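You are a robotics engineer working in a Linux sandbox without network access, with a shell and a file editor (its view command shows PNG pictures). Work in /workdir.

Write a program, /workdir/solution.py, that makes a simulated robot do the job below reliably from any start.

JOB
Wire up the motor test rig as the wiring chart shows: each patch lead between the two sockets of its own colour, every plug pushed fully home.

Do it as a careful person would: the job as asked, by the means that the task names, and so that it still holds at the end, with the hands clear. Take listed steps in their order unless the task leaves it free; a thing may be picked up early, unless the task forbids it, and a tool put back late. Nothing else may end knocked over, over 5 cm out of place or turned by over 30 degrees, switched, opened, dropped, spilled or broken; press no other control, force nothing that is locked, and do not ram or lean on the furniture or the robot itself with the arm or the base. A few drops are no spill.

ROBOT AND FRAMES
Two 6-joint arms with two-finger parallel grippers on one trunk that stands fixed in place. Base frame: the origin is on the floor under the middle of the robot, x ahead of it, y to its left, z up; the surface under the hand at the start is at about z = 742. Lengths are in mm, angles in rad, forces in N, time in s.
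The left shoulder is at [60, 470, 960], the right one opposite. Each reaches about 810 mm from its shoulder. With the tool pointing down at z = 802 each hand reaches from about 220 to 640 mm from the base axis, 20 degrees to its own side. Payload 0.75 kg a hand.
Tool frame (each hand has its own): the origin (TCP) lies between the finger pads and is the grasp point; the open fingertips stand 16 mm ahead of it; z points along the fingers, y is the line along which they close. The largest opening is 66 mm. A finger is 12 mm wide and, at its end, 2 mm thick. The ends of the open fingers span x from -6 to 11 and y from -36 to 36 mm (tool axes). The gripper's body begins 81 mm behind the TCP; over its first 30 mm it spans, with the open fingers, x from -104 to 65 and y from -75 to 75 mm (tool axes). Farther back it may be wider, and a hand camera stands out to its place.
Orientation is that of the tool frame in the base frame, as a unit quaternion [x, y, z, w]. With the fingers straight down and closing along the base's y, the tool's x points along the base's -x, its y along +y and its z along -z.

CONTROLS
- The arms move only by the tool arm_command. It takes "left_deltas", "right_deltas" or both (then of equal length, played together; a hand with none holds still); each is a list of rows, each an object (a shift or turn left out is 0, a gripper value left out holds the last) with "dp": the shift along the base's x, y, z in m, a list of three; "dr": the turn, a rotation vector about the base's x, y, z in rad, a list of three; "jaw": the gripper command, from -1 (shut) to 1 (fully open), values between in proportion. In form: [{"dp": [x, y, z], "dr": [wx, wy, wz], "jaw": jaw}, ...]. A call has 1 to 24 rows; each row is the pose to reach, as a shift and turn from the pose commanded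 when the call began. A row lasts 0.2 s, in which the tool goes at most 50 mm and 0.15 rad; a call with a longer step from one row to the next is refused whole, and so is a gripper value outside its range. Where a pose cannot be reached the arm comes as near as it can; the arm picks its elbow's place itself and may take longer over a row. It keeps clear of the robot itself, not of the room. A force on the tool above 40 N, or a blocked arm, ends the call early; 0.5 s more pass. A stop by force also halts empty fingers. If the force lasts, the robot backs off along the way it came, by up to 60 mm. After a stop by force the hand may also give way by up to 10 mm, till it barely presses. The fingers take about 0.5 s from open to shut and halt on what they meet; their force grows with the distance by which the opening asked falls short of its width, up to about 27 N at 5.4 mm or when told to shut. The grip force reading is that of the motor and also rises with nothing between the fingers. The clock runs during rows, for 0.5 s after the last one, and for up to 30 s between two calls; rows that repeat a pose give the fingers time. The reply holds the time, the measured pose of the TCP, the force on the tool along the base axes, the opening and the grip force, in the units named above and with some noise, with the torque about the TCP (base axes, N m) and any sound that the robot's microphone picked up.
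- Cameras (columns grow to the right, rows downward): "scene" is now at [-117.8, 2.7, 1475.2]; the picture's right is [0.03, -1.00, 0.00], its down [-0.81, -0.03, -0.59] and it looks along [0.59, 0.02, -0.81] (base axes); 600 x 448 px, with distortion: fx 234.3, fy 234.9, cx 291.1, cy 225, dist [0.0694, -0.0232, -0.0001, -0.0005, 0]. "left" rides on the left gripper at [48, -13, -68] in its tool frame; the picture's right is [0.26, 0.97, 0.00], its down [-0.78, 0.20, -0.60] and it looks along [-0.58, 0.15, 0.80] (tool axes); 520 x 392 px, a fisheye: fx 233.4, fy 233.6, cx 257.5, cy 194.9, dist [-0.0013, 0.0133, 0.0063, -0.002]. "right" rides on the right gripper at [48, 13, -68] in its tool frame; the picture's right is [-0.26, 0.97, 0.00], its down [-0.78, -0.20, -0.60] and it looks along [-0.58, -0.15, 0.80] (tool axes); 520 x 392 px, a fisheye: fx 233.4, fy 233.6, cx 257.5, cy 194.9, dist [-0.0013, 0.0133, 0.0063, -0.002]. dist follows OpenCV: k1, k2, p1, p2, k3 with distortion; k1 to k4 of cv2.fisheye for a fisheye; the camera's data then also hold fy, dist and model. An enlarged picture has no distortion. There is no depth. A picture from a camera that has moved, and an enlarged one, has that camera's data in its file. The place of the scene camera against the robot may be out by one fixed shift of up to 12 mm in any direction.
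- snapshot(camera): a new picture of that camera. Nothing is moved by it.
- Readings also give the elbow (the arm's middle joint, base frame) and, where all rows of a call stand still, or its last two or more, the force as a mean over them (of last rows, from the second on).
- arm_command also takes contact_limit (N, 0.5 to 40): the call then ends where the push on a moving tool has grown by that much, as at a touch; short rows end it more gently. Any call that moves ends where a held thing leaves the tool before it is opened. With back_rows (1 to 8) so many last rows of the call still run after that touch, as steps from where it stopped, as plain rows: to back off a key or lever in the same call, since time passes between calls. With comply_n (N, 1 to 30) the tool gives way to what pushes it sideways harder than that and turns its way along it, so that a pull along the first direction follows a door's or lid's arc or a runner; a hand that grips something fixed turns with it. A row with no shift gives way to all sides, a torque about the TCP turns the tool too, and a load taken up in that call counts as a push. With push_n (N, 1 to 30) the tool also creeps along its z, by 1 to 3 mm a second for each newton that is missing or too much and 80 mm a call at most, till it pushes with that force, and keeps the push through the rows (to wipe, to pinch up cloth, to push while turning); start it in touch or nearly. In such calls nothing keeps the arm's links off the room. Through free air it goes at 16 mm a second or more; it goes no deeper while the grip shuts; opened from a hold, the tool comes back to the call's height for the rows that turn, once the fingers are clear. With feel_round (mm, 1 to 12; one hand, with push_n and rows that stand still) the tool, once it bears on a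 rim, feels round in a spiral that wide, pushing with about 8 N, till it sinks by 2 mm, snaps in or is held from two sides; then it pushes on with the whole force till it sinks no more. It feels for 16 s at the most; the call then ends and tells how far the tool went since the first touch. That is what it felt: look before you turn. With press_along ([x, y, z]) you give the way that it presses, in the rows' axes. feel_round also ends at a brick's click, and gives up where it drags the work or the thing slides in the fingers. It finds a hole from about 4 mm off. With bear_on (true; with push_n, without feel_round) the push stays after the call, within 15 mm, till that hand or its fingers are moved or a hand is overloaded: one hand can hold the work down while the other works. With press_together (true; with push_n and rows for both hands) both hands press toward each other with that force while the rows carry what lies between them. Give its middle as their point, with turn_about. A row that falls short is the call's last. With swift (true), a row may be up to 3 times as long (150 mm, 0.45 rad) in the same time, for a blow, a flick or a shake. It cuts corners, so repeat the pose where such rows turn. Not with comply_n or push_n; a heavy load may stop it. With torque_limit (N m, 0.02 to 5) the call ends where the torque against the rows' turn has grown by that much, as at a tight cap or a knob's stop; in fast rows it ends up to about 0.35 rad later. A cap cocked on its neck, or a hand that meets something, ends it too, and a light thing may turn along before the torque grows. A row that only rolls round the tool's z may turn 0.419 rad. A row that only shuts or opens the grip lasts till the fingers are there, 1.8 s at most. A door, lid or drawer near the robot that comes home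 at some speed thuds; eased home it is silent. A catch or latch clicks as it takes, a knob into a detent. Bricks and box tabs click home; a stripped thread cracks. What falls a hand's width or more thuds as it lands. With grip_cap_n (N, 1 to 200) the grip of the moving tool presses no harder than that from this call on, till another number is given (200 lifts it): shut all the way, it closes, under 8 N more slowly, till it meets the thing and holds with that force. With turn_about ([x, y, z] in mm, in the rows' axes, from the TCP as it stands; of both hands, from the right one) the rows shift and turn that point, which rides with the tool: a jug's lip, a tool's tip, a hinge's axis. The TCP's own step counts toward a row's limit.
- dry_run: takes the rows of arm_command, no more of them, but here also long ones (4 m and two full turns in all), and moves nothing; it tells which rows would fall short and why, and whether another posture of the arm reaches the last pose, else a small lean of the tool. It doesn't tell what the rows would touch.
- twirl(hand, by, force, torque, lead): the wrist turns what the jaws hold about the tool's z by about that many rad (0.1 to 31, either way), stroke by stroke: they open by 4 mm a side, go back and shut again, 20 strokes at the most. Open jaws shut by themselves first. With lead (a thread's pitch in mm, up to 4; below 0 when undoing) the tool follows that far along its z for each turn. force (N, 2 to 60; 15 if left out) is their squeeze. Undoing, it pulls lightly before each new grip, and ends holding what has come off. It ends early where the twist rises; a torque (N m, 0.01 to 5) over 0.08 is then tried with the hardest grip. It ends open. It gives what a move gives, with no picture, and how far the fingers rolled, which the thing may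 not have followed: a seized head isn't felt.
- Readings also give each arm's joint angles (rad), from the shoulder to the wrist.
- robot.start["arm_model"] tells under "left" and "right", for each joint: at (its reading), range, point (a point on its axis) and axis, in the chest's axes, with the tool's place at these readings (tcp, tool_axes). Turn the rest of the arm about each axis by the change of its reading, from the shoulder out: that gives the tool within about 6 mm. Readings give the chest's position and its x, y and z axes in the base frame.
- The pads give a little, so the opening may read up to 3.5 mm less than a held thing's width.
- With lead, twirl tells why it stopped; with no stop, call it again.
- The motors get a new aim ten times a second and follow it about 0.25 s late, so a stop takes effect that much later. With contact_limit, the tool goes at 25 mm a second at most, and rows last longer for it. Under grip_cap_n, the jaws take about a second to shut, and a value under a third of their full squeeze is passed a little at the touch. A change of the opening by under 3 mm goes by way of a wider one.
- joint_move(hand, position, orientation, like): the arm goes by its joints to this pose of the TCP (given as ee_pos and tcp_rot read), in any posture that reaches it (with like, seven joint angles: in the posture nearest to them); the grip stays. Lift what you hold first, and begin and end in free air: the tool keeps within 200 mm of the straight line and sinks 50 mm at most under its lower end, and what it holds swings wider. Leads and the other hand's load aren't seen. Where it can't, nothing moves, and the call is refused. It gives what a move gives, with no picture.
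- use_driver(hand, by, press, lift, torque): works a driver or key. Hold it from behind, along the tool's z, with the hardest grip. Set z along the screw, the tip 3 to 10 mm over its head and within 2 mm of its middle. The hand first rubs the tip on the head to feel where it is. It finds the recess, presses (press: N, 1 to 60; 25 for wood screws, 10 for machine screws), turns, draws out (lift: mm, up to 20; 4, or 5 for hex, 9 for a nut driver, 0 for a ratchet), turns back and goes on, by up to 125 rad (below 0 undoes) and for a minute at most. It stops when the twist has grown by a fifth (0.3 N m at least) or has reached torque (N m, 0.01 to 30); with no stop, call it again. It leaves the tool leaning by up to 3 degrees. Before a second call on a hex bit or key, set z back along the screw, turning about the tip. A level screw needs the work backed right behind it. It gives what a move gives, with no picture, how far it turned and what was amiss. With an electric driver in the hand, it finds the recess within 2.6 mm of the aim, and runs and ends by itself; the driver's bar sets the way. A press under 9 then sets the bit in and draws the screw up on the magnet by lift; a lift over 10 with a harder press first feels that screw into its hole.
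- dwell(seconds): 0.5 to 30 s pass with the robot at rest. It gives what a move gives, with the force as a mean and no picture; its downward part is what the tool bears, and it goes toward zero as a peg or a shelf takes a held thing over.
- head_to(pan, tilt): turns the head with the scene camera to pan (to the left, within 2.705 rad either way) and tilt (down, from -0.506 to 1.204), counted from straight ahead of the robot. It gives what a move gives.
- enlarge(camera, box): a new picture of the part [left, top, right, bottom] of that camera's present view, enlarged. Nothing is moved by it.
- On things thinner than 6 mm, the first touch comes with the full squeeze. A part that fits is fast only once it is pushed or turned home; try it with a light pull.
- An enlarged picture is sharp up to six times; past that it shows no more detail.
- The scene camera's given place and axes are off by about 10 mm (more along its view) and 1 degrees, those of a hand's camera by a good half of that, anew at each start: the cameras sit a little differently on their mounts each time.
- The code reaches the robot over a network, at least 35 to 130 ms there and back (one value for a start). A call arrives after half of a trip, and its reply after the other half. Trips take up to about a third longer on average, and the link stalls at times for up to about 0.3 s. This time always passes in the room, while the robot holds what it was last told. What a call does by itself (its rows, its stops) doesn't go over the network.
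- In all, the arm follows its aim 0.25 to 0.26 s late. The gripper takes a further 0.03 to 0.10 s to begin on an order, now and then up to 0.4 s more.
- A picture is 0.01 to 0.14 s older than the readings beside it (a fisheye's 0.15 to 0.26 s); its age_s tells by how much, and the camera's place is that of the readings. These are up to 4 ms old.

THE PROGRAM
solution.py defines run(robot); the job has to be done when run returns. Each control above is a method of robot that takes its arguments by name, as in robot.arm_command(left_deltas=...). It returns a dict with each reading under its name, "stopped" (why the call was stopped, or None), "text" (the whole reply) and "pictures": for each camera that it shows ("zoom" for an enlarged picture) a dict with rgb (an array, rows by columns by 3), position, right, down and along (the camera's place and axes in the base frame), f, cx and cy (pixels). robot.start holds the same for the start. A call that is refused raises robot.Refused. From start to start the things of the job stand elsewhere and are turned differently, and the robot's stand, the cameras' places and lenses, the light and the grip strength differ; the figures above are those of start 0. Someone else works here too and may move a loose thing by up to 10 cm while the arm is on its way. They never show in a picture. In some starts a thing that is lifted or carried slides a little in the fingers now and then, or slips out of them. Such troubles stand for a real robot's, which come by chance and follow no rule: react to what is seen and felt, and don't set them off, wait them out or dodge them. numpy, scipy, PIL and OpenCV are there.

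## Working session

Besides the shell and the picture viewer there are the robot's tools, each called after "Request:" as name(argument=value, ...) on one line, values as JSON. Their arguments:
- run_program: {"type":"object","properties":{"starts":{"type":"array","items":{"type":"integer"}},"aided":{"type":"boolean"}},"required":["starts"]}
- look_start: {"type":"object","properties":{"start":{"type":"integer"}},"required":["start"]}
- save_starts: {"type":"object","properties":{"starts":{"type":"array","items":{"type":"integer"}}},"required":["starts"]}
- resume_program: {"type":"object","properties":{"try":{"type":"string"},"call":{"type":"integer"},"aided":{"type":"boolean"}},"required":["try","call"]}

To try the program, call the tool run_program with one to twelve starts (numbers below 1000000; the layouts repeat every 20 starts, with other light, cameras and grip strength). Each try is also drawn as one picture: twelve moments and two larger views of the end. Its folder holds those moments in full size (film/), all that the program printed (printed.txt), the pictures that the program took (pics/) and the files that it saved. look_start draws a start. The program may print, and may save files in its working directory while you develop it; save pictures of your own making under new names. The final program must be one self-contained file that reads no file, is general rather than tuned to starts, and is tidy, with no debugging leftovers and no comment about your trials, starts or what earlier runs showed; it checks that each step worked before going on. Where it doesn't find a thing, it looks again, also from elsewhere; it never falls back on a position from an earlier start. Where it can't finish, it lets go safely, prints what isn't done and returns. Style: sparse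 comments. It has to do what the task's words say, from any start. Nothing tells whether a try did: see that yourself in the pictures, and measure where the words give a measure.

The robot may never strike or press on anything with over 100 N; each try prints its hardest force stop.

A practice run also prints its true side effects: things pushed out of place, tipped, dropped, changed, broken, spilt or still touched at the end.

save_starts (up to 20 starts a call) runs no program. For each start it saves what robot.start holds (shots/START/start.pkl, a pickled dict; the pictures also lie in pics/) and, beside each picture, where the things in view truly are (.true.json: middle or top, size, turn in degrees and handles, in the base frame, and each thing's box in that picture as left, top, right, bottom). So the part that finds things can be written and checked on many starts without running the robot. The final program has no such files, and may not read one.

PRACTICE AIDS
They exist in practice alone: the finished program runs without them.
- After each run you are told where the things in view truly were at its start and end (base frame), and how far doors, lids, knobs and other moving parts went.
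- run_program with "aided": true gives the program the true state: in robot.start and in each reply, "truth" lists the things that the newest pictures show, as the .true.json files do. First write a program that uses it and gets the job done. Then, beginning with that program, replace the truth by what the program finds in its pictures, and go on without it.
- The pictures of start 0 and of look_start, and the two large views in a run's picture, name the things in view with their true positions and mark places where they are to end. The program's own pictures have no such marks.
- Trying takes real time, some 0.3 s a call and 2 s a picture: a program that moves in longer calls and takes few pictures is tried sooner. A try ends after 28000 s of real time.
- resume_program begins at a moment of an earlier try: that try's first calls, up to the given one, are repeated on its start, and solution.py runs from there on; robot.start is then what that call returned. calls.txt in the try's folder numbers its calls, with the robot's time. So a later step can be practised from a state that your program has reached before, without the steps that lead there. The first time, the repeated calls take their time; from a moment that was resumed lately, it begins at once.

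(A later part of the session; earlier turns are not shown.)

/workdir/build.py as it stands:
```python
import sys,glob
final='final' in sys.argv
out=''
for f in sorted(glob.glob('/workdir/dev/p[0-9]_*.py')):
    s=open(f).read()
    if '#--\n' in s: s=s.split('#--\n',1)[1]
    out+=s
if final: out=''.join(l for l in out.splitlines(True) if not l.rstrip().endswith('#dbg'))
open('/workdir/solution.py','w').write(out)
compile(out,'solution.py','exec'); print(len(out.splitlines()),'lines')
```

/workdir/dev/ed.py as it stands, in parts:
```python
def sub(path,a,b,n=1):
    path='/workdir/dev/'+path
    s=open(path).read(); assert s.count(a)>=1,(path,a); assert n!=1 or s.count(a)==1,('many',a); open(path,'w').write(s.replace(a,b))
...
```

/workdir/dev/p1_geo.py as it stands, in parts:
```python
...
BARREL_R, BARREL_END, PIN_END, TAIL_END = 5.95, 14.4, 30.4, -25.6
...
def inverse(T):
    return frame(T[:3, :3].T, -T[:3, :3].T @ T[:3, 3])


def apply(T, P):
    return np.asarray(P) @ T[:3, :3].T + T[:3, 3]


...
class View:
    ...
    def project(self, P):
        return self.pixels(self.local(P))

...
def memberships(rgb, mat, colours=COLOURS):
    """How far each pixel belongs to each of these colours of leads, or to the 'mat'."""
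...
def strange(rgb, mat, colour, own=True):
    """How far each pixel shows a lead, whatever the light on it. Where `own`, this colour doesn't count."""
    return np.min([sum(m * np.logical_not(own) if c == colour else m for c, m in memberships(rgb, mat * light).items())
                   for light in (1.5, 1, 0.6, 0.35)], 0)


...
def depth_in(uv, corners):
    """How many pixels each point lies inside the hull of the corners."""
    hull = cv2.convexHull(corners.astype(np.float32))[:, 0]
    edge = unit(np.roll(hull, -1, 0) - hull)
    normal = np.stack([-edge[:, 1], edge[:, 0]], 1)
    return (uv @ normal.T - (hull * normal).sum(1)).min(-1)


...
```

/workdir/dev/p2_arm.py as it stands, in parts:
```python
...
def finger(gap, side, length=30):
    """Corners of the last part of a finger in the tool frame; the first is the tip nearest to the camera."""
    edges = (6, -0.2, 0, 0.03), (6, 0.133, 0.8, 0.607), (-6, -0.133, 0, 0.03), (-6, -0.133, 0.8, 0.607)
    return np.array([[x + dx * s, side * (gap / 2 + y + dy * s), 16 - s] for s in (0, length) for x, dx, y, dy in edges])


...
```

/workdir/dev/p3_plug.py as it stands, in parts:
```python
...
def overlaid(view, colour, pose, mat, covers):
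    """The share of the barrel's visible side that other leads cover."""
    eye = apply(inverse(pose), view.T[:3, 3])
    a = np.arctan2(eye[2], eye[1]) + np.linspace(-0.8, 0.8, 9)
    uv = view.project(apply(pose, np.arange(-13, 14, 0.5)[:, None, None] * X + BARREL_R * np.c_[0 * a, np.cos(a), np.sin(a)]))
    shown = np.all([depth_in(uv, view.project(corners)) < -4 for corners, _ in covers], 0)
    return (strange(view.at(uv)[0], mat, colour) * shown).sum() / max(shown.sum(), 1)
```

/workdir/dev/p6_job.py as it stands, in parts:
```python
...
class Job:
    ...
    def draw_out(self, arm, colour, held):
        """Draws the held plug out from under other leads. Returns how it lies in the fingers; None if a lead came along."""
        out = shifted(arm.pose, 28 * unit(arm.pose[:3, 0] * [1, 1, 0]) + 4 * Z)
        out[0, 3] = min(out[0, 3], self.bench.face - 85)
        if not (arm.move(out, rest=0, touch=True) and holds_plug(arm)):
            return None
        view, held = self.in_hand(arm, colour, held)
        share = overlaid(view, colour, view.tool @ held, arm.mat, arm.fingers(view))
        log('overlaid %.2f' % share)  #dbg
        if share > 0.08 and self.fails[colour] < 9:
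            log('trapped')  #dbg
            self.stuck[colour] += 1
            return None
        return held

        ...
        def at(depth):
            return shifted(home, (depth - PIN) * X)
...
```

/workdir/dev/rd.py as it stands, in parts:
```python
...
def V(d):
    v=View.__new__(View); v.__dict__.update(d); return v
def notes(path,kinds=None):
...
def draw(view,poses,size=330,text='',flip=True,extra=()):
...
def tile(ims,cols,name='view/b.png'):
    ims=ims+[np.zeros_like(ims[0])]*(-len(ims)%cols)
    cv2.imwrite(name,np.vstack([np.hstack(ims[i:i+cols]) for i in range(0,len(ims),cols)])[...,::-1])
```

```bash
cd /workdir && cat > dev/g12.py <<'EOF'
import sys; sys.path.insert(0,'dev')
from rd import *
import glob
ims=[]
for run in sorted(glob.glob('runs/01[5-9]_*'))+sorted(glob.glob('runs/02*_*')):
    if not os.path.exists(run+'/notes.pkl'): continue
    for k,t,d in notes(run,('drawn',)):
        view,colour,pose,mat=d['view'],d['colour'],d['seen'],d['mat']
        side=1 if d['hand']=='left' else -1
        covers=[(apply(view.tool, finger(d['gap'], s, 30)), s == side) for s in (1, -1)]
        sh=overlaid(view,colour,pose,mat,covers)
        if sh>0.04:
            eye = apply(inverse(pose), view.T[:3, 3])
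            a = np.arctan2(eye[2], eye[1]) + np.linspace(-0.8, 0.8, 9)
            uv = view.project(apply(pose, np.arange(-13, 14, 0.5)[:, None, None] * X + BARREL_R * np.c_[0 * a, np.cos(a), np.sin(a)]))
            shown = np.all([depth_in(uv, view.project(corners)) < -4 for corners, _ in covers], 0)
            rgb=view.at(uv)[0]
            st=strange(rgb,mat,colour)*shown
            m=memberships(rgb,mat)
            print(run,t,colour,'%.2f'%sh,{c:round(float((x*st).sum()/shown.sum()),2) for c,x in m.items() if (x*st).sum()/shown.sum()>0.01}, rgb[st>0.5].mean(0), rgb[(st<0.1)&shown].mean(0),mat)
            v=V(view.__dict__); v.rgb=view.rgb.copy()
            for p in uv[st>0.5]: cv2.circle(v.rgb,tuple(map(int,p)),1,(0,255,255),-1)
            ims.append(draw(v,[],330,'%s %.0f %s %.2f'%(run[-7:],t,colour,sh)))
tile(ims[:30],5)
EOF
python3 dev/g12.py
```

```text
runs/015_start27 622.1 red 0.18 {'green': 0.15} [ 64.13 112.11  62.68] [197.31  58.02  46.06] [125. 144. 118.]
runs/015_start27 821.3 orange 0.05 {'white': 0.04} [250.3  211.25 187.55] [219.63 133.56  80.96] [114. 133. 109.]
runs/016_start30 692.2 orange 0.05 {'brown': 0.02, 'white': 0.02} [254.12 226.44 181.  ] [239.1  161.14  91.35] [149. 178. 142.]
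runs/016_start30 1070.8 orange 0.07 {'brown': 0.01, 'white': 0.05} [253.58 233.88 190.42] [237.55 165.83  90.79] [155. 185. 147.]
runs/016_start44 696.9 brown 0.06 {'brown': 0.05} [nan nan nan] [149.73 108.36  82.06] [132. 164. 141.]
runs/016_start44 1158.0 brown 0.09 {'brown': 0.02, 'white': 0.06} [211.05 196.14 186.43] [126.79  96.02  76.57] [116. 144. 123.]
runs/017_start34 1098.4 brown 0.10 {'brown': 0.03, 'white': 0.06} [188.83 171.54 165.34] [94.58 66.77 49.69] [130. 160. 136.]
runs/017_start34 1149.3 brown 0.09 {'brown': 0.02, 'white': 0.06} [199.44 180.94 174.59] [101.8   73.33  56.38] [111. 137. 117.]
runs/017_start34 1200.0 brown 0.10 {'brown': 0.03, 'white': 0.06} [192.12 174.48 167.82] [92.78 65.27 48.33] [123. 152. 130.]
runs/017_start34 1283.4 brown 0.05 {'brown': 0.02, 'white': 0.02} [171.45 155.27 149.09] [71.72 50.41 36.02] [121. 150. 127.]
runs/017_start35 790.3 blue 0.11 {'white': 0.09} [220.1  229.9  254.93] [ 98.21 126.   198.18] [118. 146. 128.]
runs/017_start35 840.2 blue 0.06 {'white': 0.04} [208.88 222.41 255.  ] [ 91.72 121.96 198.22] [112. 140. 123.]
runs/017_start35 946.4 brown 0.13 {'brown': 0.03, 'white': 0.08} [191.   174.   170.62] [94.3  68.72 53.39] [120. 148. 131.]
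runs/017_start36 615.3 orange 0.08 {'brown': 0.04, 'black': 0.03} [77.65 74.42 60.68] [164.42  94.24  45.78] [121. 146. 124.]
runs/017_start64 722.1 blue 0.05 {'white': 0.03} [192.78 198.33 227.28] [ 81.33 104.31 169.43] [ 94. 116. 101.]
runs/017_start64 898.9 brown 0.12 {'brown': 0.02, 'white': 0.08} [193.07 178.36 176.11] [109.8   83.79  69.07] [ 97. 120. 104.]
runs/017_start64 950.8 brown 0.14 {'brown': 0.03, 'white': 0.09} [193.88 180.19 177.69] [105.96  80.29  65.77] [108. 132. 115.]
runs/017_start64 1001.7 brown 0.17 {'brown': 0.02, 'white': 0.14} [236.66 218.06 214.  ] [141.07 109.91  92.74] [103. 126. 110.]
runs/017_start64 1056.5 brown 0.16 {'brown': 0.03, 'white': 0.11} [196.76 183.32 183.68] [133.19 108.29  93.33] [105. 131. 116.]
runs/017_start64 1111.0 brown 0.16 {'brown': 0.02, 'white': 0.09} [152.19 141.86 143.52] [111.46  87.03  75.79] [ 92. 116. 102.]/workdir/dev/g12.py:20: RuntimeWarning: Mean of empty slice.
  print(run,t,colour,'%.2f'%sh,{c:round(float((x*st).sum()/shown.sum()),2) for c,x in m.items() if (x*st).sum()/shown.sum()>0.01}, rgb[st>0.5].mean(0), rgb[(st<0.1)&shown].mean(0),mat)
numpy/_core/_methods.py:136: RuntimeWarning: invalid value encountered in divide
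  ret = um.true_divide(
```

View /workdir/view/b.png

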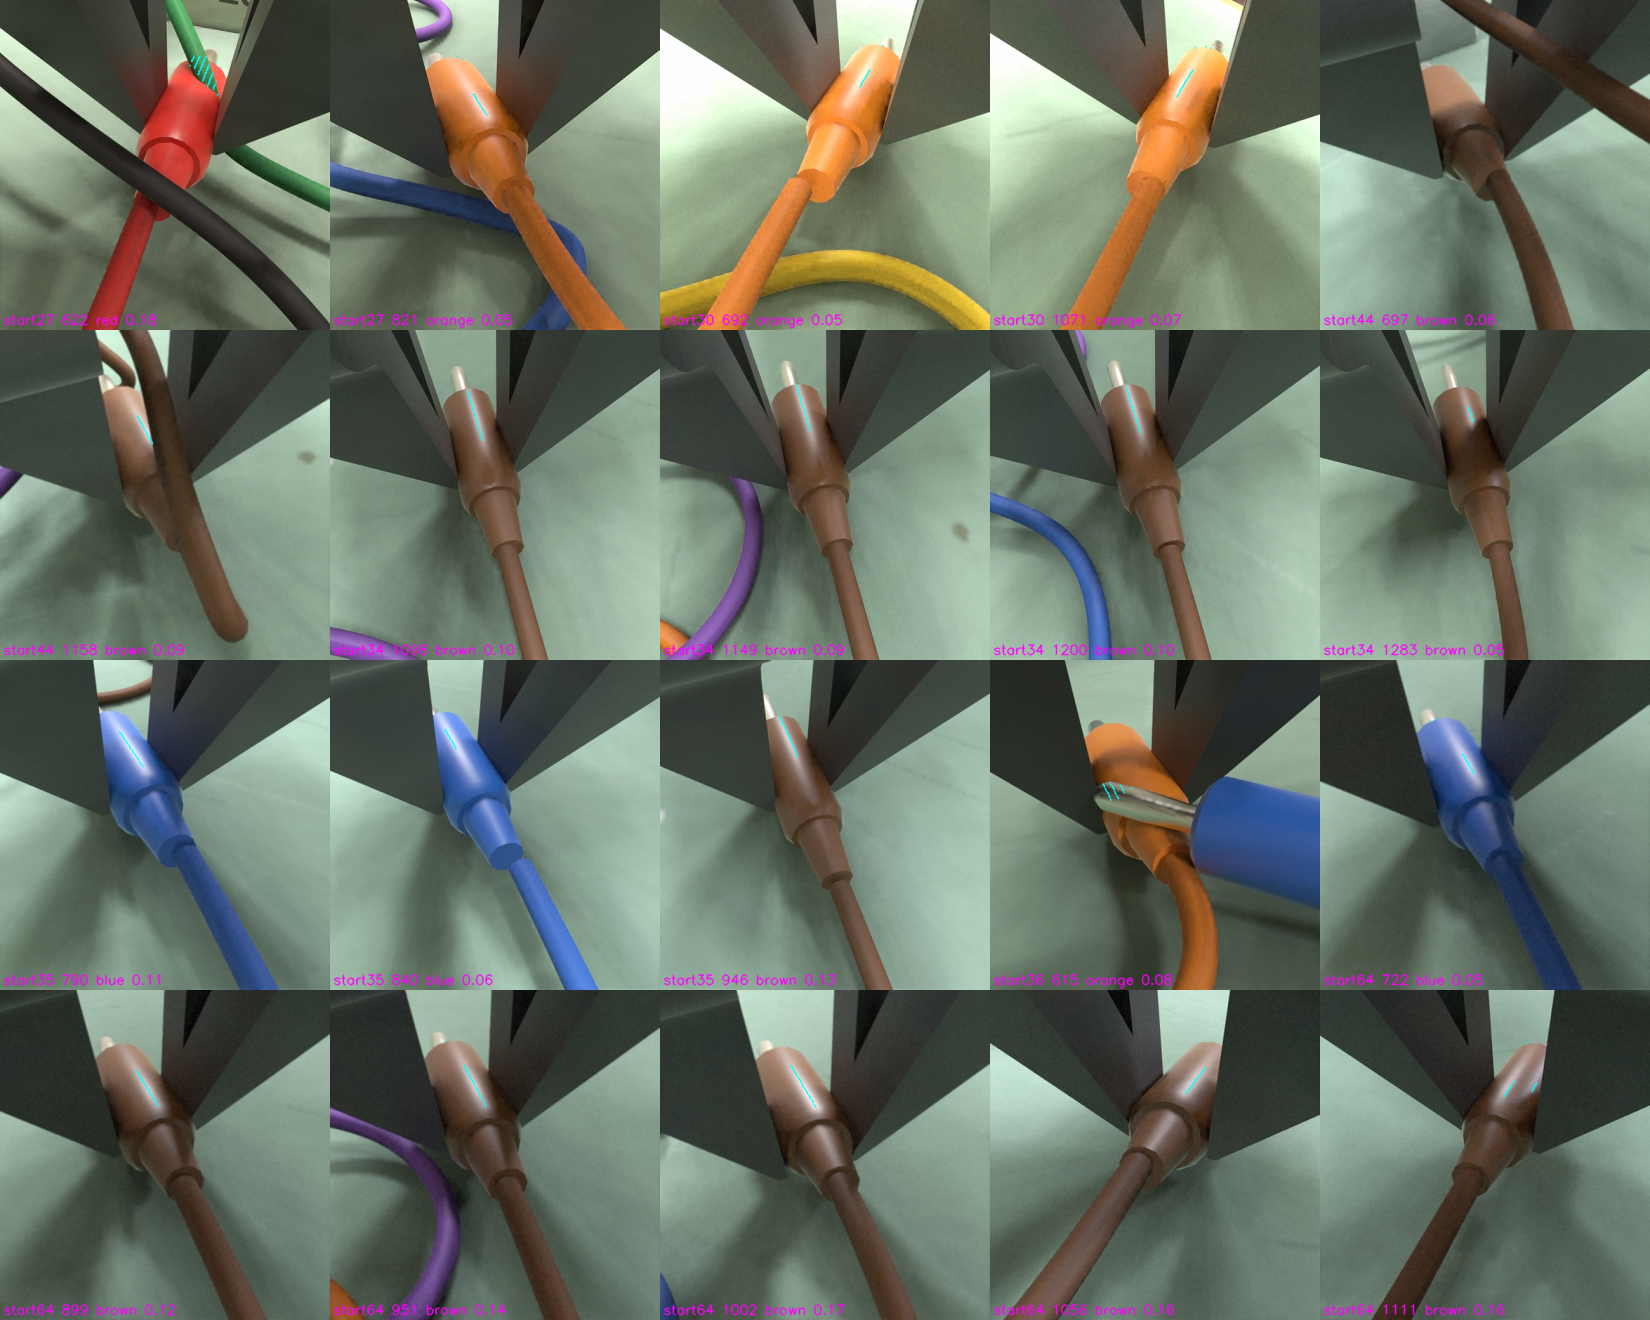

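```bash
cd /workdir && cat dev/ed.py && python3 - <<'EOF'
import sys; sys.path.insert(0,'dev')
from ed import *
sub('dev/p3_plug.py','''    """The share of the barrel's visible side that other leads cover."""''','''    """The share of the barrel's visible side that other leads cover. Thin streaks are gloss."""''')
sub('dev/p3_plug.py','''    return (strange(view.at(uv)[0], mat, colour) * shown).sum() / max(shown.sum(), 1)''','''    things = np.pad(strange(view.at(uv)[0], mat, colour) * shown, 1)
    return cv2.morphologyEx(things, cv2.MORPH_OPEN, np.ones((3, 3))).sum() / max(shown.sum(), 1)''')
EOF
sed -i 's/if sh>0.04/if sh>0.02/' dev/g12.py; python3 dev/g12.py 2>/dev/null | cut -c1-120
```

```text
def sub(path,a,b,n=1):
    path='/workdir/dev/'+path
    s=open(path).read(); assert s.count(a)>=1,(path,a); assert n!=1 or s.count(a)==1,('many',a); open(path,'w').write(s.replace(a,b))
def cut(path,a,b,new=''):
    path='/workdir/dev/'+path
    s=open(path).read(); i=s.index(a); j=s.index(b,i) if b else len(s); open(path,'w').write(s[:i]+new+s[j:])
runs/015_start22 199.5 brown 0.03 {'brown': 0.02} [198. 210. 177.] [135.   101.24  73.33] [109. 134. 110.]
runs/015_start22 233.7 brown 0.03 {'brown': 0.02} [nan nan nan] [107.91  80.2   57.9 ] [120. 148. 121.]
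runs/015_start24 288.7 brown 0.03 {'brown': 0.02} [nan nan nan] [131.43  94.81  75.24] [115. 137. 119.]
runs/015_start24 322.2 brown 0.02 {'brown': 0.02} [nan nan nan] [99.34 70.41 55.2 ] [113. 135. 116.]
runs/015_start26 797.7 white 0.03 {'black': 0.02} [35.38 33.12 29.12] [141.65 136.56 126.66] [114. 136. 113.]
runs/015_start26 1193.6 blue 0.02 {'white': 0.02} [175.29 181.71 168.86] [ 82.44 100.78 152.28] [100. 120.  98.]
runs/015_start27 455.9 brown 0.03 {'brown': 0.02} [213. 205. 170.] [127.3   85.77  60.91] [112. 130. 107.]
runs/015_start27 622.1 red 0.18 {'green': 0.15} [ 64.13 112.11  62.68] [197.31  58.02  46.06] [125. 144. 118.]
runs/015_start27 821.3 orange 0.05 {'white': 0.04} [250.3  211.25 187.55] [219.63 133.56  80.96] [114. 133. 109.]
runs/016_start28 650.0 brown 0.03 {'brown': 0.01} [105.5  86.   77.5] [61.9  38.72 25.62] [103. 115.  91.]
runs/016_start29 534.5 purple 0.03 {'white': 0.02} [197.56 200.67 197.89] [139.21  94.97 174.04] [120. 146. 125.]
runs/016_start29 639.2 brown 0.04 {'brown': 0.03} [nan nan nan] [118.15  86.32  66.5 ] [111. 135. 113.]
runs/016_start30 179.0 brown 0.03 {'brown': 0.02} [nan nan nan] [128.44  94.49  68.47] [140. 171. 140.]
runs/016_start30 215.8 brown 0.03 {'brown': 0.02} [nan nan nan] [124.22  90.6   65.37] [137. 167. 137.]
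runs/016_start30 423.9 black 0.04 {'white': 0.03} [246.67 250.42 228.17] [80.83 78.55 70.5 ] [166. 197. 160.]
runs/016_start30 692.2 orange 0.05 {'brown': 0.02, 'white': 0.02} [254.12 226.44 181.  ] [239.1  161.14  91.35] [149. 17
runs/016_start30 1070.8 orange 0.07 {'brown': 0.01, 'white': 0.05} [253.58 233.88 190.42] [237.55 165.83  90.79] [155. 1
runs/016_start44 696.9 brown 0.06 {'brown': 0.05} [nan nan nan] [149.73 108.36  82.06] [132. 164. 141.]
runs/016_start44 946.0 orange 0.02 {'brown': 0.01} [169.  159.5 128.5] [171.91  99.58  58.1 ] [119. 144. 120.]
runs/016_start44 1158.0 brown 0.09 {'brown': 0.02, 'white': 0.06} [211.05 196.14 186.43] [126.79  96.02  76.57] [116. 14
runs/016_start44 1384.3 orange 0.02 {} [189.  179.4 154.4] [202.78 125.32  81.91] [119. 144. 121.]
runs/017_start31 820.0 brown 0.03 {'brown': 0.02} [163. 167. 146.] [97.35 69.48 51.57] [ 89. 106.  88.]
runs/017_start32 691.0 brown 0.02 {'brown': 0.02} [nan nan nan] [104.66  69.91  47.48] [108. 125.  99.]
runs/017_start33 770.5 brown 0.02 {'brown': 0.02} [nan nan nan] [89.23 63.1  44.8 ] [ 89. 106.  86.]
runs/017_start34 1098.4 brown 0.10 {'brown': 0.03, 'white': 0.06} [188.83 171.54 165.34] [94.58 66.77 49.69] [130. 160. 
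runs/017_start34 1149.3 brown 0.09 {'brown': 0.02, 'white': 0.06} [199.44 180.94 174.59] [101.8   73.33  56.38] [111. 13
runs/017_start34 1200.0 brown 0.10 {'brown': 0.03, 'white': 0.06} [192.12 174.48 167.82] [92.78 65.27 48.33] [123. 152. 
runs/017_start34 1252.5 brown 0.03 {'brown': 0.02} [nan nan nan] [99.69 80.02 67.67] [ 98. 122. 110.]
runs/017_start34 1283.4 brown 0.05 {'brown': 0.02, 'white': 0.02} [171.45 155.27 149.09] [71.72 50.41 36.02] [121. 150. 
runs/017_start35 790.3 blue 0.11 {'white': 0.09} [220.1  229.9  254.93] [ 98.21 126.   198.18] [118. 146. 128.]
runs/017_start35 840.2 blue 0.06 {'white': 0.04} [208.88 222.41 255.  ] [ 91.72 121.96 198.22] [112. 140. 123.]
runs/017_start35 878.3 brown 0.03 {'brown': 0.02} [207.   217.33 191.67] [123.43  92.49  72.22] [132. 164. 144.]
runs/017_start35 946.4 brown 0.13 {'brown': 0.03, 'white': 0.08} [191.   174.   170.62] [94.3  68.72 53.39] [120. 148. 1
runs/017_start35 1036.3 brown 0.02 {'brown': 0.02} [nan nan nan] [87.57 64.83 50.86] [139. 172. 152.]
runs/017_start36 507.2 yellow 0.03 {'orange': 0.02} [125.2 107.6  60.6] [165.49 142.84  51.09] [108. 136. 116.]
runs/017_start36 615.3 orange 0.08 {'brown': 0.04, 'black': 0.03} [77.65 74.42 60.68] [164.42  94.24  45.78] [121. 146. 
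runs/017_start36 747.4 orange 0.03 {'brown': 0.01} [141.   140.56 119.44] [154.53  92.49  48.26] [113. 137. 115.]
runs/017_start64 722.1 blue 0.05 {'white': 0.03} [192.78 198.33 227.28] [ 81.33 104.31 169.43] [ 94. 116. 101.]
runs/017_start64 861.0 brown 0.02 {'brown': 0.02} [nan nan nan] [101.84  73.29  55.14] [109. 134. 117.]
runs/017_start64 898.9 brown 0.12 {'brown': 0.02, 'white': 0.08} [193.07 178.36 176.11] [109.8   83.79  69.07] [ 97. 120
runs/017_start64 950.8 brown 0.14 {'brown': 0.03, 'white': 0.09} [193.88 180.19 177.69] [105.96  80.29  65.77] [108. 132
runs/017_start64 1001.7 brown 0.17 {'brown': 0.02, 'white': 0.14} [236.66 218.06 214.  ] [141.07 109.91  92.74] [103. 12
runs/017_start64 1056.5 brown 0.16 {'brown': 0.03, 'white': 0.11} [196.76 183.32 183.68] [133.19 108.29  93.33] [105. 13
runs/017_start64 1111.0 brown 0.16 {'brown': 0.02, 'white': 0.09} [152.19 141.86 143.52] [111.46  87.03  75.79] [ 92. 11Traceback (most recent call last):
  File "<stdin>", line 3, in <module>
  File "/workdir/dev/ed.py", line 3, in sub
    s=open(path).read(); assert s.count(a)>=1,(path,a); assert n!=1 or s.count(a)==1,('many',a); open(path,'w').write(s.replace(a,b))
      ~~~~^^^^^^
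FileNotFoundError: [Errno 2] No such file or directory: '/workdir/dev/dev/p3_plug.py'
```

```bash
cd /workdir && python3 - <<'EOF'
import sys; sys.path.insert(0,'dev')
from ed import *
sub('p3_plug.py','''    """The share of the barrel's visible side that other leads cover."""''','''    """The share of the barrel's visible side that other leads cover. Thin streaks are gloss."""''')
sub('p3_plug.py','''    return (strange(view.at(uv)[0], mat, colour) * shown).sum() / max(shown.sum(), 1)''','''    things = np.pad(strange(view.at(uv)[0], mat, colour) * shown, 1)
    return cv2.morphologyEx(things, cv2.MORPH_OPEN, np.ones((3, 3))).sum() / max(shown.sum(), 1)''')
EOF
sed -i 's/if sh>0.02/if sh>0.025/' dev/g12.py; python3 dev/g12.py 2>/dev/null | cut -c1-120
```

```text
runs/015_start27 622.1 red 0.13 {'green': 0.15} [ 64.13 112.11  62.68] [197.31  58.02  46.06] [125. 144. 118.]
runs/016_start44 696.9 brown 0.05 {'brown': 0.05} [nan nan nan] [149.73 108.36  82.06] [132. 164. 141.]
runs/017_start34 1098.4 brown 0.03 {'brown': 0.03, 'white': 0.06} [188.83 171.54 165.34] [94.58 66.77 49.69] [130. 160. 
runs/017_start34 1200.0 brown 0.03 {'brown': 0.03, 'white': 0.06} [192.12 174.48 167.82] [92.78 65.27 48.33] [123. 152. 
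runs/017_start64 898.9 brown 0.03 {'brown': 0.02, 'white': 0.08} [193.07 178.36 176.11] [109.8   83.79  69.07] [ 97. 120
runs/017_start64 950.8 brown 0.04 {'brown': 0.03, 'white': 0.09} [193.88 180.19 177.69] [105.96  80.29  65.77] [108. 132
runs/017_start64 1001.7 brown 0.05 {'brown': 0.02, 'white': 0.14} [236.66 218.06 214.  ] [141.07 109.91  92.74] [103. 12
runs/017_start64 1056.5 brown 0.05 {'brown': 0.03, 'white': 0.11} [196.76 183.32 183.68] [133.19 108.29  93.33] [105. 13
```

```bash
cd /workdir && python3 - <<'EOF'
import sys; sys.path.insert(0,'dev')
from ed import *
sub('p6_job.py','if share > 0.08 and self.fails[colour] < 9:','if share > 0.07 and self.fails[colour] < 9:')
EOF
python3 build.py && mkdir -p dev/old/018 && cp dev/p[0-9]_*.py dev/old/018/ && cp solution.py dev/old/solution_018.py && df -h /workdir | tail -1
```

```text
1477 lines
/dev/vda        252G  7.6G   74G  10% /
```

Request:
run_program(starts=[38,39,40,41,42,43,45,46,47,48,49,50])

```text
start 38: the program ran to its end; ended at 956 s after 580 calls; force stops 0; side effects: none; picture: runs/018_start38/film.png
truly, at the start (base frame, mm): red patch lead middle [332.0, 164.0, 744.0]; red plug middle [446.0, 165.0, 748.0], turned -100.0 degrees; red plug middle [439.0, 124.0, 748.0], turned -100.0 degrees; black patch lead middle [254.0, 262.0, 744.0]; black plug middle [352.0, 321.0, 748.0], turned -69.0 degrees; black plug middle [367.0, 282.0, 748.0], turned -69.0 degrees; yellow patch lead middle [320.0, -17.0, 744.0]; yellow plug middle [434.0, -16.0, 748.0], turned -100.0 degrees; yellow plug middle [426.0, -58.0, 748.0], turned -100.0 degrees; green patch lead middle [356.0, 254.0, 748.0]; green plug middle [470.0, 255.0, 748.0], turned -102.0 degrees; green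 plug middle [461.0, 214.0, 748.0], turned -102.0 degrees; white patch lead middle [344.0, 41.0, 744.0]; white plug middle [456.0, 60.0, 748.0], turned -91.0 degrees; white plug middle [456.0, 18.0, 748.0], turned -91.0 degrees; blue patch lead middle [320.0, -217.0, 744.0]
truly, at the end (base frame, mm): red patch lead middle [414.0, 158.0, 763.0]; red plug middle [508.0, 270.0, 784.0], turned -90.0 degrees; red plug middle [508.0, 70.0, 784.0], turned -90.0 degrees; black patch lead middle [415.0, 146.0, 769.0]; black plug middle [508.0, 41.0, 784.0], turned -91.0 degrees; black plug middle [508.0, 240.0, 784.0], turned -90.0 degrees; yellow patch lead middle [402.0, 83.0, 767.0]; yellow plug middle [508.0, 155.0, 784.0], turned -90.0 degrees; yellow plug middle [508.0, 10.0, 784.0], turned -91.0 degrees; green patch lead middle [409.0, 84.0, 773.0]; green plug middle [508.0, 185.0, 784.0], turned -90.0 degrees; green plug middle [508.0, -19.0, 784.0], turned -91.0 degrees; white patch lead middle [406.0, 35.0, 767.0]; white plug middle [508.0, 125.0, 784.0], turned -90.0 degrees; white plug middle [508.0, -50.0, 784.0], turned -90.0 degrees; blue patch lead middle [404.0, -168.0, 763.0]
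All nine leads are plugged in.

start 39: the program ran to its end; ended at 1015 s after 583 calls; force stops 0; side effects: none; picture: runs/018_start39/film.png
truly, at the start (base frame, mm): red patch lead middle [315.0, 173.0, 744.0]; red plug middle [430.0, 173.0, 748.0], turned -101.0 degrees; red plug middle [422.0, 131.0, 748.0], turned -101.0 degrees; black patch lead middle [441.0, 352.0, 744.0]; black plug middle [554.0, 373.0, 748.0], turned -90.0 degrees; black plug middle [553.0, 331.0, 748.0], turned -90.0 degrees; yellow patch lead middle [292.0, -21.0, 744.0]; yellow plug middle [403.0, 5.0, 748.0], turned -88.0 degrees; yellow plug middle [405.0, -37.0, 748.0], turned -88.0 degrees; green patch lead middle [347.0, 244.0, 744.0]; green plug middle [449.0, 296.0, 748.0], turned -74.0 degrees; green plug middle [461.0, 256.0, 748.0], turned -74.0 degrees; white patch lead middle [323.0, 71.0, 744.0]; white plug middle [437.0, 80.0, 748.0], turned -96.0 degrees; white plug middle [433.0, 38.0, 748.0], turned -96.0 degrees; blue patch lead middle [324.0, -233.0, 745.0]
truly, at the end (base frame, mm): red patch lead middle [411.0, 171.0, 763.0]; red plug middle [508.0, 270.0, 784.0], turned -90.0 degrees; red plug middle [508.0, 70.0, 784.0], turned -90.0 degrees; black patch lead middle [456.0, 132.0, 777.0]; black plug middle [508.0, 240.0, 784.0], turned -90.0 degrees; black plug middle [508.0, 40.0, 784.0], turned 88.0 degrees; yellow patch lead middle [402.0, 84.0, 770.0]; yellow plug middle [508.0, 155.0, 784.0], turned -90.0 degrees; yellow plug middle [508.0, 10.0, 784.0], turned -91.0 degrees; green patch lead middle [423.0, 84.0, 774.0]; green plug middle [508.0, -20.0, 784.0], turned -91.0 degrees; green plug middle [508.0, 185.0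, 784.0], turned -90.0 degrees; white patch lead middle [407.0, 36.0, 763.0]; white plug middle [508.0, 125.0, 784.0], turned -90.0 degrees; white plug middle [508.0, -50.0, 784.0], turned -91.0 degrees; blue patch lead middle [417.0, -195.0, 758.0]
All nine leads are plugged in.

start 40: the program ran to its end; ended at 949 s after 560 calls; force stops 0; side effects: none; picture: runs/018_start40/film.png
truly, at the start (base frame, mm): red patch lead middle [354.0, 150.0, 746.0]; red plug middle [465.0, 140.0, 748.0], turned -100.0 degrees; red plug middle [463.0, 117.0, 748.0], turned -102.0 degrees; black patch lead middle [308.0, 363.0, 744.0]; black plug middle [423.0, 370.0, 748.0], turned -97.0 degrees; black plug middle [417.0, 328.0, 748.0], turned -97.0 degrees; yellow patch lead middle [313.0, -54.0, 744.0]; yellow plug middle [422.0, -19.0, 748.0], turned -83.0 degrees; yellow plug middle [427.0, -61.0, 748.0], turned -83.0 degrees; green patch lead middle [333.0, 207.0, 745.0]; green plug middle [444.0, 245.0, 748.0], turned -80.0 degrees; green plug middle [441.0, 212.0, 748.0], turned -75.0 degrees; white patch lead middle [342.0, 52.0, 744.0]; white plug middle [456.0, 67.0, 748.0], turned -93.0 degrees; white plug middle [453.0, 25.0, 748.0], turned -93.0 degrees; blue patch lead middle [361.0, -247.0, 748.0]
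truly, at the end (base frame, mm): red patch lead middle [411.0, 164.0, 763.0]; red plug middle [508.0, 270.0, 784.0], turned -90.0 degrees; red plug middle [508.0, 70.0, 784.0], turned -90.0 degrees; black patch lead middle [428.0, 139.0, 767.0]; black plug middle [508.0, 40.0, 784.0], turned -91.0 degrees; black plug middle [508.0, 240.0, 784.0], turned -90.0 degrees; yellow patch lead middle [411.0, 66.0, 765.0]; yellow plug middle [508.0, 155.0, 784.0], turned -90.0 degrees; yellow plug middle [508.0, 10.0, 784.0], turned -90.0 degrees; green patch lead middle [432.0, 84.0, 775.0]; green plug middle [508.0, 185.0, 784.0], turned -90.0 degrees; green plug middle [508.0, -20.0, 784.0], turned -91.0 degrees; white patch lead middle [406.0, 38.0, 768.0]; white plug middle [508.0, 125.0, 784.0], turned -90.0 degrees; white plug middle [508.0, -50.0, 784.0], turned -90.0 degrees; blue patch lead middle [404.0, -174.0, 764.0]
All nine leads are plugged in.

start 41: the program ran to its end; ended at 829 s after 513 calls; force stops 0; side effects: none; picture: runs/018_start41/film.png
truly, at the start (base frame, mm): red patch lead middle [336.0, 19.0, 744.0]; red plug middle [445.0, 53.0, 748.0], turned -84.0 degrees; red plug middle [450.0, 11.0, 748.0], turned -84.0 degrees; black patch lead middle [355.0, 227.0, 744.0]; black plug middle [454.0, 284.0, 748.0], turned -71.0 degrees; black plug middle [467.0, 244.0, 748.0], turned -71.0 degrees; yellow patch lead middle [298.0, -123.0, 744.0]; yellow plug middle [411.0, -113.0, 748.0], turned -96.0 degrees; yellow plug middle [407.0, -155.0, 748.0], turned -96.0 degrees; green patch lead middle [277.0, 162.0, 744.0]; green plug middle [390.0, 144.0, 748.0], turned -105.0 degrees; green plug middle [382.0,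 133.0, 748.0], turned -97.0 degrees; white patch lead middle [324.0, -57.0, 744.0]; white plug middle [435.0, -29.0, 748.0], turned -87.0 degrees; white plug middle [438.0, -71.0, 748.0], turned -87.0 degrees; blue patch lead middle [309.0, -293.0, 744.0]
truly, at the end (base frame, mm): red patch lead middle [411.0, 70.0, 763.0]; red plug middle [508.0, 170.0, 784.0], turned -90.0 degrees; red plug middle [508.0, -30.0, 784.0], turned -91.0 degrees; black patch lead middle [434.0, 39.0, 769.0]; black plug middle [508.0, -60.0, 784.0], turned -90.0 degrees; black plug middle [508.0, 140.0, 784.0], turned -90.0 degrees; yellow patch lead middle [419.0, -19.0, 771.0]; yellow plug middle [508.0, -90.0, 784.0], turned -90.0 degrees; yellow plug middle [508.0, 55.0, 784.0], turned -89.0 degrees; green patch lead middle [417.0, -16.0, 771.0]; green plug middle [508.0, -120.0, 784.0], turned -90.0 degrees; green plug middle [508.0, 85.0, 784.0], turned -90.0 degrees; white patch lead middle [404.0, -63.0, 775.0]; white plug middle [508.0, 25.0, 784.0], turned -89.0 degrees; white plug middle [508.0, -150.0, 784.0], turned -90.0 degrees; blue patch lead middle [403.0, -268.0, 763.0]
All nine leads are plugged in.

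start 42: the program ran to its end; ended at 853 s after 503 calls; force stops 0; side effects: none; picture: runs/018_start42/film.png
truly, at the start (base frame, mm): red patch lead middle [281.0, 265.0, 745.0]; red plug middle [399.0, 275.0, 748.0], turned -88.0 degrees; red plug middle [387.0, 235.0, 748.0], turned -94.0 degrees; black patch lead middle [280.0, 454.0, 744.0]; black plug middle [392.0, 431.0, 748.0], turned -112.0 degrees; black plug middle [376.0, 392.0, 748.0], turned -112.0 degrees; yellow patch lead middle [352.0, 82.0, 744.0]; yellow plug middle [466.0, 103.0, 748.0], turned -97.0 degrees; yellow plug middle [461.0, 61.0, 748.0], turned -97.0 degrees; green patch lead middle [357.0, 319.0, 744.0]; green plug middle [453.0, 385.0, 748.0], turned -64.0 degrees; green plug middle [466.0, 344.0, 748.0], turned -66.0 degrees; white patch lead middle [260.0, 133.0, 744.0]; white plug middle [373.0, 152.0, 748.0], turned -91.0 degrees; white plug middle [372.0, 110.0, 748.0], turned -91.0 degrees; blue patch lead middle [317.0, -110.0, 744.0]
truly, at the end (base frame, mm): red patch lead middle [411.0, 270.0, 764.0]; red plug middle [508.0, 370.0, 784.0], turned -90.0 degrees; red plug middle [508.0, 170.0, 784.0], turned -90.0 degrees; black patch lead middle [429.0, 240.0, 767.0]; black plug middle [508.0, 140.0, 784.0], turned -91.0 degrees; black plug middle [508.0, 340.0, 784.0], turned -90.0 degrees; yellow patch lead middle [415.0, 185.0, 765.0]; yellow plug middle [508.0, 110.0, 784.0], turned -90.0 degrees; yellow plug middle [508.0, 255.0, 784.0], turned -90.0 degrees; green patch lead middle [420.0, 182.0, 779.0]; green plug middle [508.0, 80.0, 784.0], turned -91.0 degrees; green plug middle [508.0, 285.0, 784.0], turned -90.0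 degrees; white patch lead middle [406.0, 138.0, 765.0]; white plug middle [508.0, 225.0, 784.0], turned -90.0 degrees; white plug middle [508.0, 50.0, 784.0], turned -90.0 degrees; blue patch lead middle [403.0, -68.0, 764.0]
All nine leads are plugged in.

start 43: the program ran to its end; ended at 833 s after 512 calls; force stops 0; side effects: none; picture: runs/018_start43/film.png
truly, at the start (base frame, mm): red patch lead middle [269.0, 55.0, 744.0]; red plug middle [371.0, 107.0, 748.0], turned -74.0 degrees; red plug middle [383.0, 67.0, 748.0], turned -74.0 degrees; black patch lead middle [336.0, 223.0, 744.0]; black plug middle [431.0, 287.0, 748.0], turned -66.0 degrees; black plug middle [448.0, 248.0, 748.0], turned -66.0 degrees; yellow patch lead middle [321.0, -60.0, 744.0]; yellow plug middle [435.0, -65.0, 748.0], turned -103.0 degrees; yellow plug middle [425.0, -106.0, 748.0], turned -103.0 degrees; green patch lead middle [286.0, 186.0, 746.0]; green plug middle [401.0, 204.0, 748.0], turned -92.0 degrees; green plug middle [395.0, 162.0, 748.0], turned -89.0 degrees; white patch lead middle [350.0, 17.0, 744.0]; white plug middle [466.0, 19.0, 748.0], turned -116.0 degrees; white plug middle [448.0, -19.0, 748.0], turned -116.0 degrees; blue patch lead middle [277.0, -235.0, 744.0]
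truly, at the end (base frame, mm): red patch lead middle [410.0, 121.0, 764.0]; red plug middle [508.0, 220.0, 784.0], turned -90.0 degrees; red plug middle [508.0, 20.0, 784.0], turned -91.0 degrees; black patch lead middle [428.0, 90.0, 769.0]; black plug middle [508.0, -10.0, 784.0], turned -91.0 degrees; black plug middle [508.0, 190.0, 784.0], turned -90.0 degrees; yellow patch lead middle [403.0, 34.0, 766.0]; yellow plug middle [508.0, 105.0, 784.0], turned -90.0 degrees; yellow plug middle [508.0, -40.0, 784.0], turned -89.0 degrees; green patch lead middle [429.0, 32.0, 768.0]; green plug middle [508.0, -70.0, 784.0], turned -91.0 degrees; green plug middle [508.0, 135.0, 784.0], turned -90.0 degrees; white patch lead middle [408.0, -17.0, 764.0]; white plug middle [508.0, 75.0, 784.0], turned -90.0 degrees; white plug middle [508.0, -100.0, 784.0], turned -90.0 degrees; blue patch lead middle [404.0, -214.0, 765.0]
All nine leads are plugged in.

start 45: the program ran to its end; ended at 955 s after 600 calls; force stops 0; side effects: none; picture: runs/018_start45/film.png
truly, at the start (base frame, mm): red patch lead middle [342.0, 259.0, 744.0]; red plug middle [456.0, 265.0, 748.0], turned -98.0 degrees; red plug middle [451.0, 223.0, 748.0], turned -98.0 degrees; black patch lead middle [331.0, 488.0, 744.0]; black plug middle [436.0, 444.0, 748.0], turned -123.0 degrees; black plug middle [413.0, 408.0, 748.0], turned -123.0 degrees; yellow patch lead middle [361.0, 78.0, 744.0]; yellow plug middle [472.0, 105.0, 748.0], turned -87.0 degrees; yellow plug middle [474.0, 63.0, 748.0], turned -87.0 degrees; green patch lead middle [275.0, 344.0, 744.0]; green plug middle [390.0, 350.0, 748.0], turned -98.0 degrees; green plug middle [384.0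, 308.0, 748.0], turned -98.0 degrees; white patch lead middle [283.0, 143.0, 744.0]; white plug middle [391.0, 179.0, 748.0], turned -82.0 degrees; white plug middle [397.0, 137.0, 748.0], turned -82.0 degrees; blue patch lead middle [283.0, -135.0, 744.0]
truly, at the end (base frame, mm): red patch lead middle [411.0, 270.0, 763.0]; red plug middle [508.0, 370.0, 784.0], turned -90.0 degrees; red plug middle [508.0, 170.0, 784.0], turned -90.0 degrees; black patch lead middle [435.0, 238.0, 772.0]; black plug middle [508.0, 340.0, 784.0], turned -90.0 degrees; black plug middle [508.0, 140.0, 784.0], turned -91.0 degrees; yellow patch lead middle [415.0, 182.0, 765.0]; yellow plug middle [508.0, 110.0, 784.0], turned -90.0 degrees; yellow plug middle [508.0, 255.0, 784.0], turned -90.0 degrees; green patch lead middle [423.0, 183.0, 779.0]; green plug middle [508.0, 80.0, 784.0], turned -91.0 degrees; green plug middle [508.0, 285.0, 784.0], turned -90.0 degrees; white patch lead middle [406.0, 142.0, 766.0]; white plug middle [508.0, 225.0, 784.0], turned -91.0 degrees; white plug middle [508.0, 50.0, 784.0], turned -90.0 degrees; blue patch lead middle [404.0, -68.0, 763.0]
All nine leads are plugged in.

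start 46: the program ran to its end; ended at 1022 s after 603 calls; force stops 0; side effects: none; picture: runs/018_start46/film.png
truly, at the start (base frame, mm): red patch lead middle [279.0, 122.0, 744.0]; red plug middle [392.0, 104.0, 748.0], turned -110.0 degrees; red plug middle [378.0, 64.0, 748.0], turned -110.0 degrees; black patch lead middle [441.0, 284.0, 744.0]; black plug middle [546.0, 329.0, 748.0], turned -77.0 degrees; black plug middle [555.0, 288.0, 748.0], turned -77.0 degrees; yellow patch lead middle [338.0, -139.0, 745.0]; yellow plug middle [426.0, -67.0, 748.0], turned -65.0 degrees; yellow plug middle [448.0, -103.0, 748.0], turned -61.0 degrees; green patch lead middle [350.0, 234.0, 744.0]; green plug middle [458.0, 195.0, 748.0], turned -120.0 degrees; green plug middle [436.0, 159.0, 748.0], turned -120.0 degrees; white patch lead middle [356.0, -16.0, 744.0]; white plug middle [465.0, 19.0, 748.0], turned -83.0 degrees; white plug middle [471.0, -23.0, 748.0], turned -83.0 degrees; blue patch lead middle [292.0, -203.0, 746.0]
truly, at the end (base frame, mm): red patch lead middle [410.0, 122.0, 764.0]; red plug middle [508.0, 220.0, 784.0], turned -90.0 degrees; red plug middle [508.0, 21.0, 784.0], turned -91.0 degrees; black patch lead middle [435.0, 76.0, 771.0]; black plug middle [508.0, 190.0, 784.0], turned -90.0 degrees; black plug middle [508.0, -9.0, 784.0], turned -91.0 degrees; yellow patch lead middle [442.0, -10.0, 778.0]; yellow plug middle [508.0, -40.0, 784.0], turned -90.0 degrees; yellow plug middle [508.0, 105.0, 784.0], turned -89.0 degrees; green patch lead middle [430.0, 32.0, 765.0]; green plug middle [508.0, -69.0, 784.0], turned -91.0 degrees; green plug middle [508.0, 135.0, 784.0], turned -90.0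 degrees; white patch lead middle [410.0, -18.0, 760.0]; white plug middle [508.0, 75.0, 784.0], turned -90.0 degrees; white plug middle [508.0, -100.0, 784.0], turned -90.0 degrees; blue patch lead middle [441.0, -165.0, 776.0]
All nine leads are plugged in.

start 47: the program ran to its end; ended at 957 s after 578 calls; force stops 1, the hardest at 40 N; side effects: none; picture: runs/018_start47/film.png
truly, at the start (base frame, mm): red patch lead middle [347.0, 153.0, 744.0]; red plug middle [461.0, 160.0, 748.0], turned -97.0 degrees; red plug middle [456.0, 119.0, 748.0], turned -97.0 degrees; black patch lead middle [366.0, 286.0, 744.0]; black plug middle [454.0, 357.0, 748.0], turned -67.0 degrees; black plug middle [476.0, 320.0, 748.0], turned -61.0 degrees; yellow patch lead middle [294.0, -7.0, 744.0]; yellow plug middle [408.0, 4.0, 748.0], turned -95.0 degrees; yellow plug middle [404.0, -38.0, 748.0], turned -95.0 degrees; green patch lead middle [295.0, 254.0, 745.0]; green plug middle [407.0, 248.0, 748.0], turned -104.0 degrees; green plug middle [400.0, 205.0, 748.0], turned -105.0 degrees; white patch lead middle [307.0, 62.0, 744.0]; white plug middle [419.0, 88.0, 748.0], turned -87.0 degrees; white plug middle [421.0, 46.0, 748.0], turned -87.0 degrees; blue patch lead middle [288.0, -235.0, 744.0]
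truly, at the end (base frame, mm): red patch lead middle [411.0, 170.0, 763.0]; red plug middle [508.0, 270.0, 784.0], turned -90.0 degrees; red plug middle [508.0, 70.0, 784.0], turned -90.0 degrees; black patch lead middle [427.0, 141.0, 768.0]; black plug middle [508.0, 40.0, 784.0], turned -91.0 degrees; black plug middle [508.0, 240.0, 784.0], turned -90.0 degrees; yellow patch lead middle [403.0, 83.0, 763.0]; yellow plug middle [508.0, 155.0, 784.0], turned -90.0 degrees; yellow plug middle [508.0, 10.0, 784.0], turned -91.0 degrees; green patch lead middle [426.0, 83.0, 774.0]; green plug middle [508.0, -20.0, 784.0], turned -91.0 degrees; green plug middle [508.0, 185.0, 784.0], turned -90.0 degrees; white patch lead middle [407.0, 45.0, 768.0]; white plug middle [508.0, 125.0, 784.0], turned -90.0 degrees; white plug middle [508.0, -50.0, 784.0], turned -90.0 degrees; blue patch lead middle [403.0, -168.0, 763.0]
All nine leads are plugged in.

start 48: the program ran to its end; ended at 927 s after 576 calls; force stops 0; side effects: none; picture: runs/018_start48/film.png
truly, at the start (base frame, mm): red patch lead middle [259.0, 1.0, 745.0]; red plug middle [355.0, 57.0, 748.0], turned -73.0 degrees; red plug middle [372.0, 26.0, 751.0], turned -67.0 degrees; black patch lead middle [434.0, 214.0, 744.0]; black plug middle [512.0, 296.0, 748.0], turned -52.0 degrees; black plug middle [539.0, 263.0, 748.0], turned -52.0 degrees; yellow patch lead middle [334.0, -136.0, 745.0]; yellow plug middle [445.0, -101.0, 748.0], turned -85.0 degrees; yellow plug middle [446.0, -142.0, 748.0], turned -82.0 degrees; green patch lead middle [323.0, 122.0, 744.0]; green plug middle [431.0, 158.0, 748.0], turned -82.0 degrees; green plug middle [437.0, 117.0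, 748.0], turned -82.0 degrees; white patch lead middle [339.0, 25.0, 745.0]; white plug middle [451.0, 5.0, 748.0], turned -107.0 degrees; white plug middle [439.0, -27.0, 748.0], turned -112.0 degrees; blue patch lead middle [316.0, -286.0, 744.0]
truly, at the end (base frame, mm): red patch lead middle [422.0, 53.0, 761.0]; red plug middle [508.0, 170.0, 784.0], turned -89.0 degrees; red plug middle [508.0, -30.0, 784.0], turned -90.0 degrees; black patch lead middle [437.0, 27.0, 771.0]; black plug middle [508.0, 140.0, 784.0], turned -90.0 degrees; black plug middle [508.0, -60.0, 784.0], turned -91.0 degrees; yellow patch lead middle [425.0, -11.0, 776.0]; yellow plug middle [508.0, -90.0, 784.0], turned -90.0 degrees; yellow plug middle [508.0, 55.0, 784.0], turned -94.0 degrees; green patch lead middle [472.0, -42.0, 769.0]; green plug middle [508.0, -120.0, 784.0], turned -90.0 degrees; green plug middle [508.0, 85.0, 784.0], turned -90.0 degrees; white patch lead middle [432.0, -23.0, 762.0]; white plug middle [508.0, 25.0, 784.0], turned -90.0 degrees; white plug middle [508.0, -150.0, 784.0], turned -90.0 degrees; blue patch lead middle [404.0, -267.0, 763.0]
Not done: the orange lead is not plugged in

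start 49: the program ran to its end; ended at 901 s after 552 calls; force stops 0; side effects: none; picture: runs/018_start49/film.png
truly, at the start (base frame, mm): red patch lead middle [275.0, 76.0, 744.0]; red plug middle [390.0, 74.0, 748.0], turned -102.0 degrees; red plug middle [381.0, 33.0, 748.0], turned -101.0 degrees; black patch lead middle [334.0, 246.0, 744.0]; black plug middle [448.0, 241.0, 748.0], turned -103.0 degrees; black plug middle [439.0, 200.0, 748.0], turned -103.0 degrees; yellow patch lead middle [289.0, -167.0, 744.0]; yellow plug middle [389.0, -111.0, 748.0], turned -71.0 degrees; yellow plug middle [402.0, -150.0, 748.0], turned -71.0 degrees; green patch lead middle [257.0, 135.0, 744.0]; green plug middle [370.0, 152.0, 748.0], turned -92.0 degrees; green plug middle [369.0, 110.0, 748.0], turned -92.0 degrees; white patch lead middle [361.0, 3.0, 744.0]; white plug middle [474.0, 22.0, 748.0], turned -91.0 degrees; white plug middle [473.0, -20.0, 748.0], turned -91.0 degrees; blue patch lead middle [339.0, -276.0, 745.0]
truly, at the end (base frame, mm): red patch lead middle [411.0, 71.0, 763.0]; red plug middle [508.0, 170.0, 784.0], turned -90.0 degrees; red plug middle [508.0, -30.0, 784.0], turned -91.0 degrees; black patch lead middle [427.0, 40.0, 767.0]; black plug middle [508.0, -59.0, 784.0], turned -91.0 degrees; black plug middle [508.0, 140.0, 784.0], turned -90.0 degrees; yellow patch lead middle [411.0, -21.0, 774.0]; yellow plug middle [508.0, -90.0, 784.0], turned -90.0 degrees; yellow plug middle [508.0, 55.0, 784.0], turned -90.0 degrees; green patch lead middle [424.0, -15.0, 771.0]; green plug middle [508.0, -120.0, 784.0], turned -90.0 degrees; green plug middle [508.0, 85.0, 784.0], turned -90.0 degrees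; white patch lead middle [408.0, -64.0, 762.0]; white plug middle [508.0, 25.0, 784.0], turned -89.0 degrees; white plug middle [508.0, -150.0, 784.0], turned -90.0 degrees; blue patch lead middle [403.0, -268.0, 764.0]
All nine leads are plugged in.

start 50: the program ran to its end; ended at 1023 s after 632 calls; force stops 0; side effects: none; picture: runs/018_start50/film.png
truly, at the start (base frame, mm): red patch lead middle [344.0, 176.0, 744.0]; red plug middle [456.0, 201.0, 748.0], turned -88.0 degrees; red plug middle [457.0, 159.0, 748.0], turned -88.0 degrees; black patch lead middle [464.0, 397.0, 744.0]; black plug middle [572.0, 433.0, 748.0], turned -82.0 degrees; black plug middle [578.0, 391.0, 748.0], turned -82.0 degrees; yellow patch lead middle [353.0, -4.0, 744.0]; yellow plug middle [459.0, 36.0, 748.0], turned -80.0 degrees; yellow plug middle [467.0, -5.0, 748.0], turned -80.0 degrees; green patch lead middle [281.0, 339.0, 744.0]; green plug middle [392.0, 310.0, 748.0], turned -115.0 degrees; green plug middle [374.0, 272.0, 748.0], turned -115.0 degrees; white patch lead middle [355.0, 113.0, 744.0]; white plug middle [470.0, 116.0, 748.0], turned -99.0 degrees; white plug middle [463.0, 75.0, 748.0], turned -99.0 degrees; blue patch lead middle [322.0, -182.0, 744.0]
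truly, at the end (base frame, mm): red patch lead middle [411.0, 221.0, 763.0]; red plug middle [508.0, 320.0, 784.0], turned -90.0 degrees; red plug middle [508.0, 120.0, 784.0], turned -90.0 degrees; black patch lead middle [429.0, 185.0, 779.0]; black plug middle [508.0, 290.0, 784.0], turned -90.0 degrees; black plug middle [508.0, 91.0, 784.0], turned -91.0 degrees; yellow patch lead middle [404.0, 128.0, 772.0]; yellow plug middle [508.0, 205.0, 784.0], turned -90.0 degrees; yellow plug middle [508.0, 60.0, 784.0], turned -90.0 degrees; green patch lead middle [417.0, 126.0, 773.0]; green plug middle [508.0, 30.0, 784.0], turned -91.0 degrees; green plug middle [508.0, 235.0, 784.0], turned -90.0 degrees; white patch lead middle [404.0, 88.0, 773.0]; white plug middle [508.0, 175.0, 784.0], turned -90.0 degrees; white plug middle [508.0, 0.0, 784.0], turned -91.0 degrees; blue patch lead middle [403.0, -117.0, 764.0]
All nine leads are plugged in.
```

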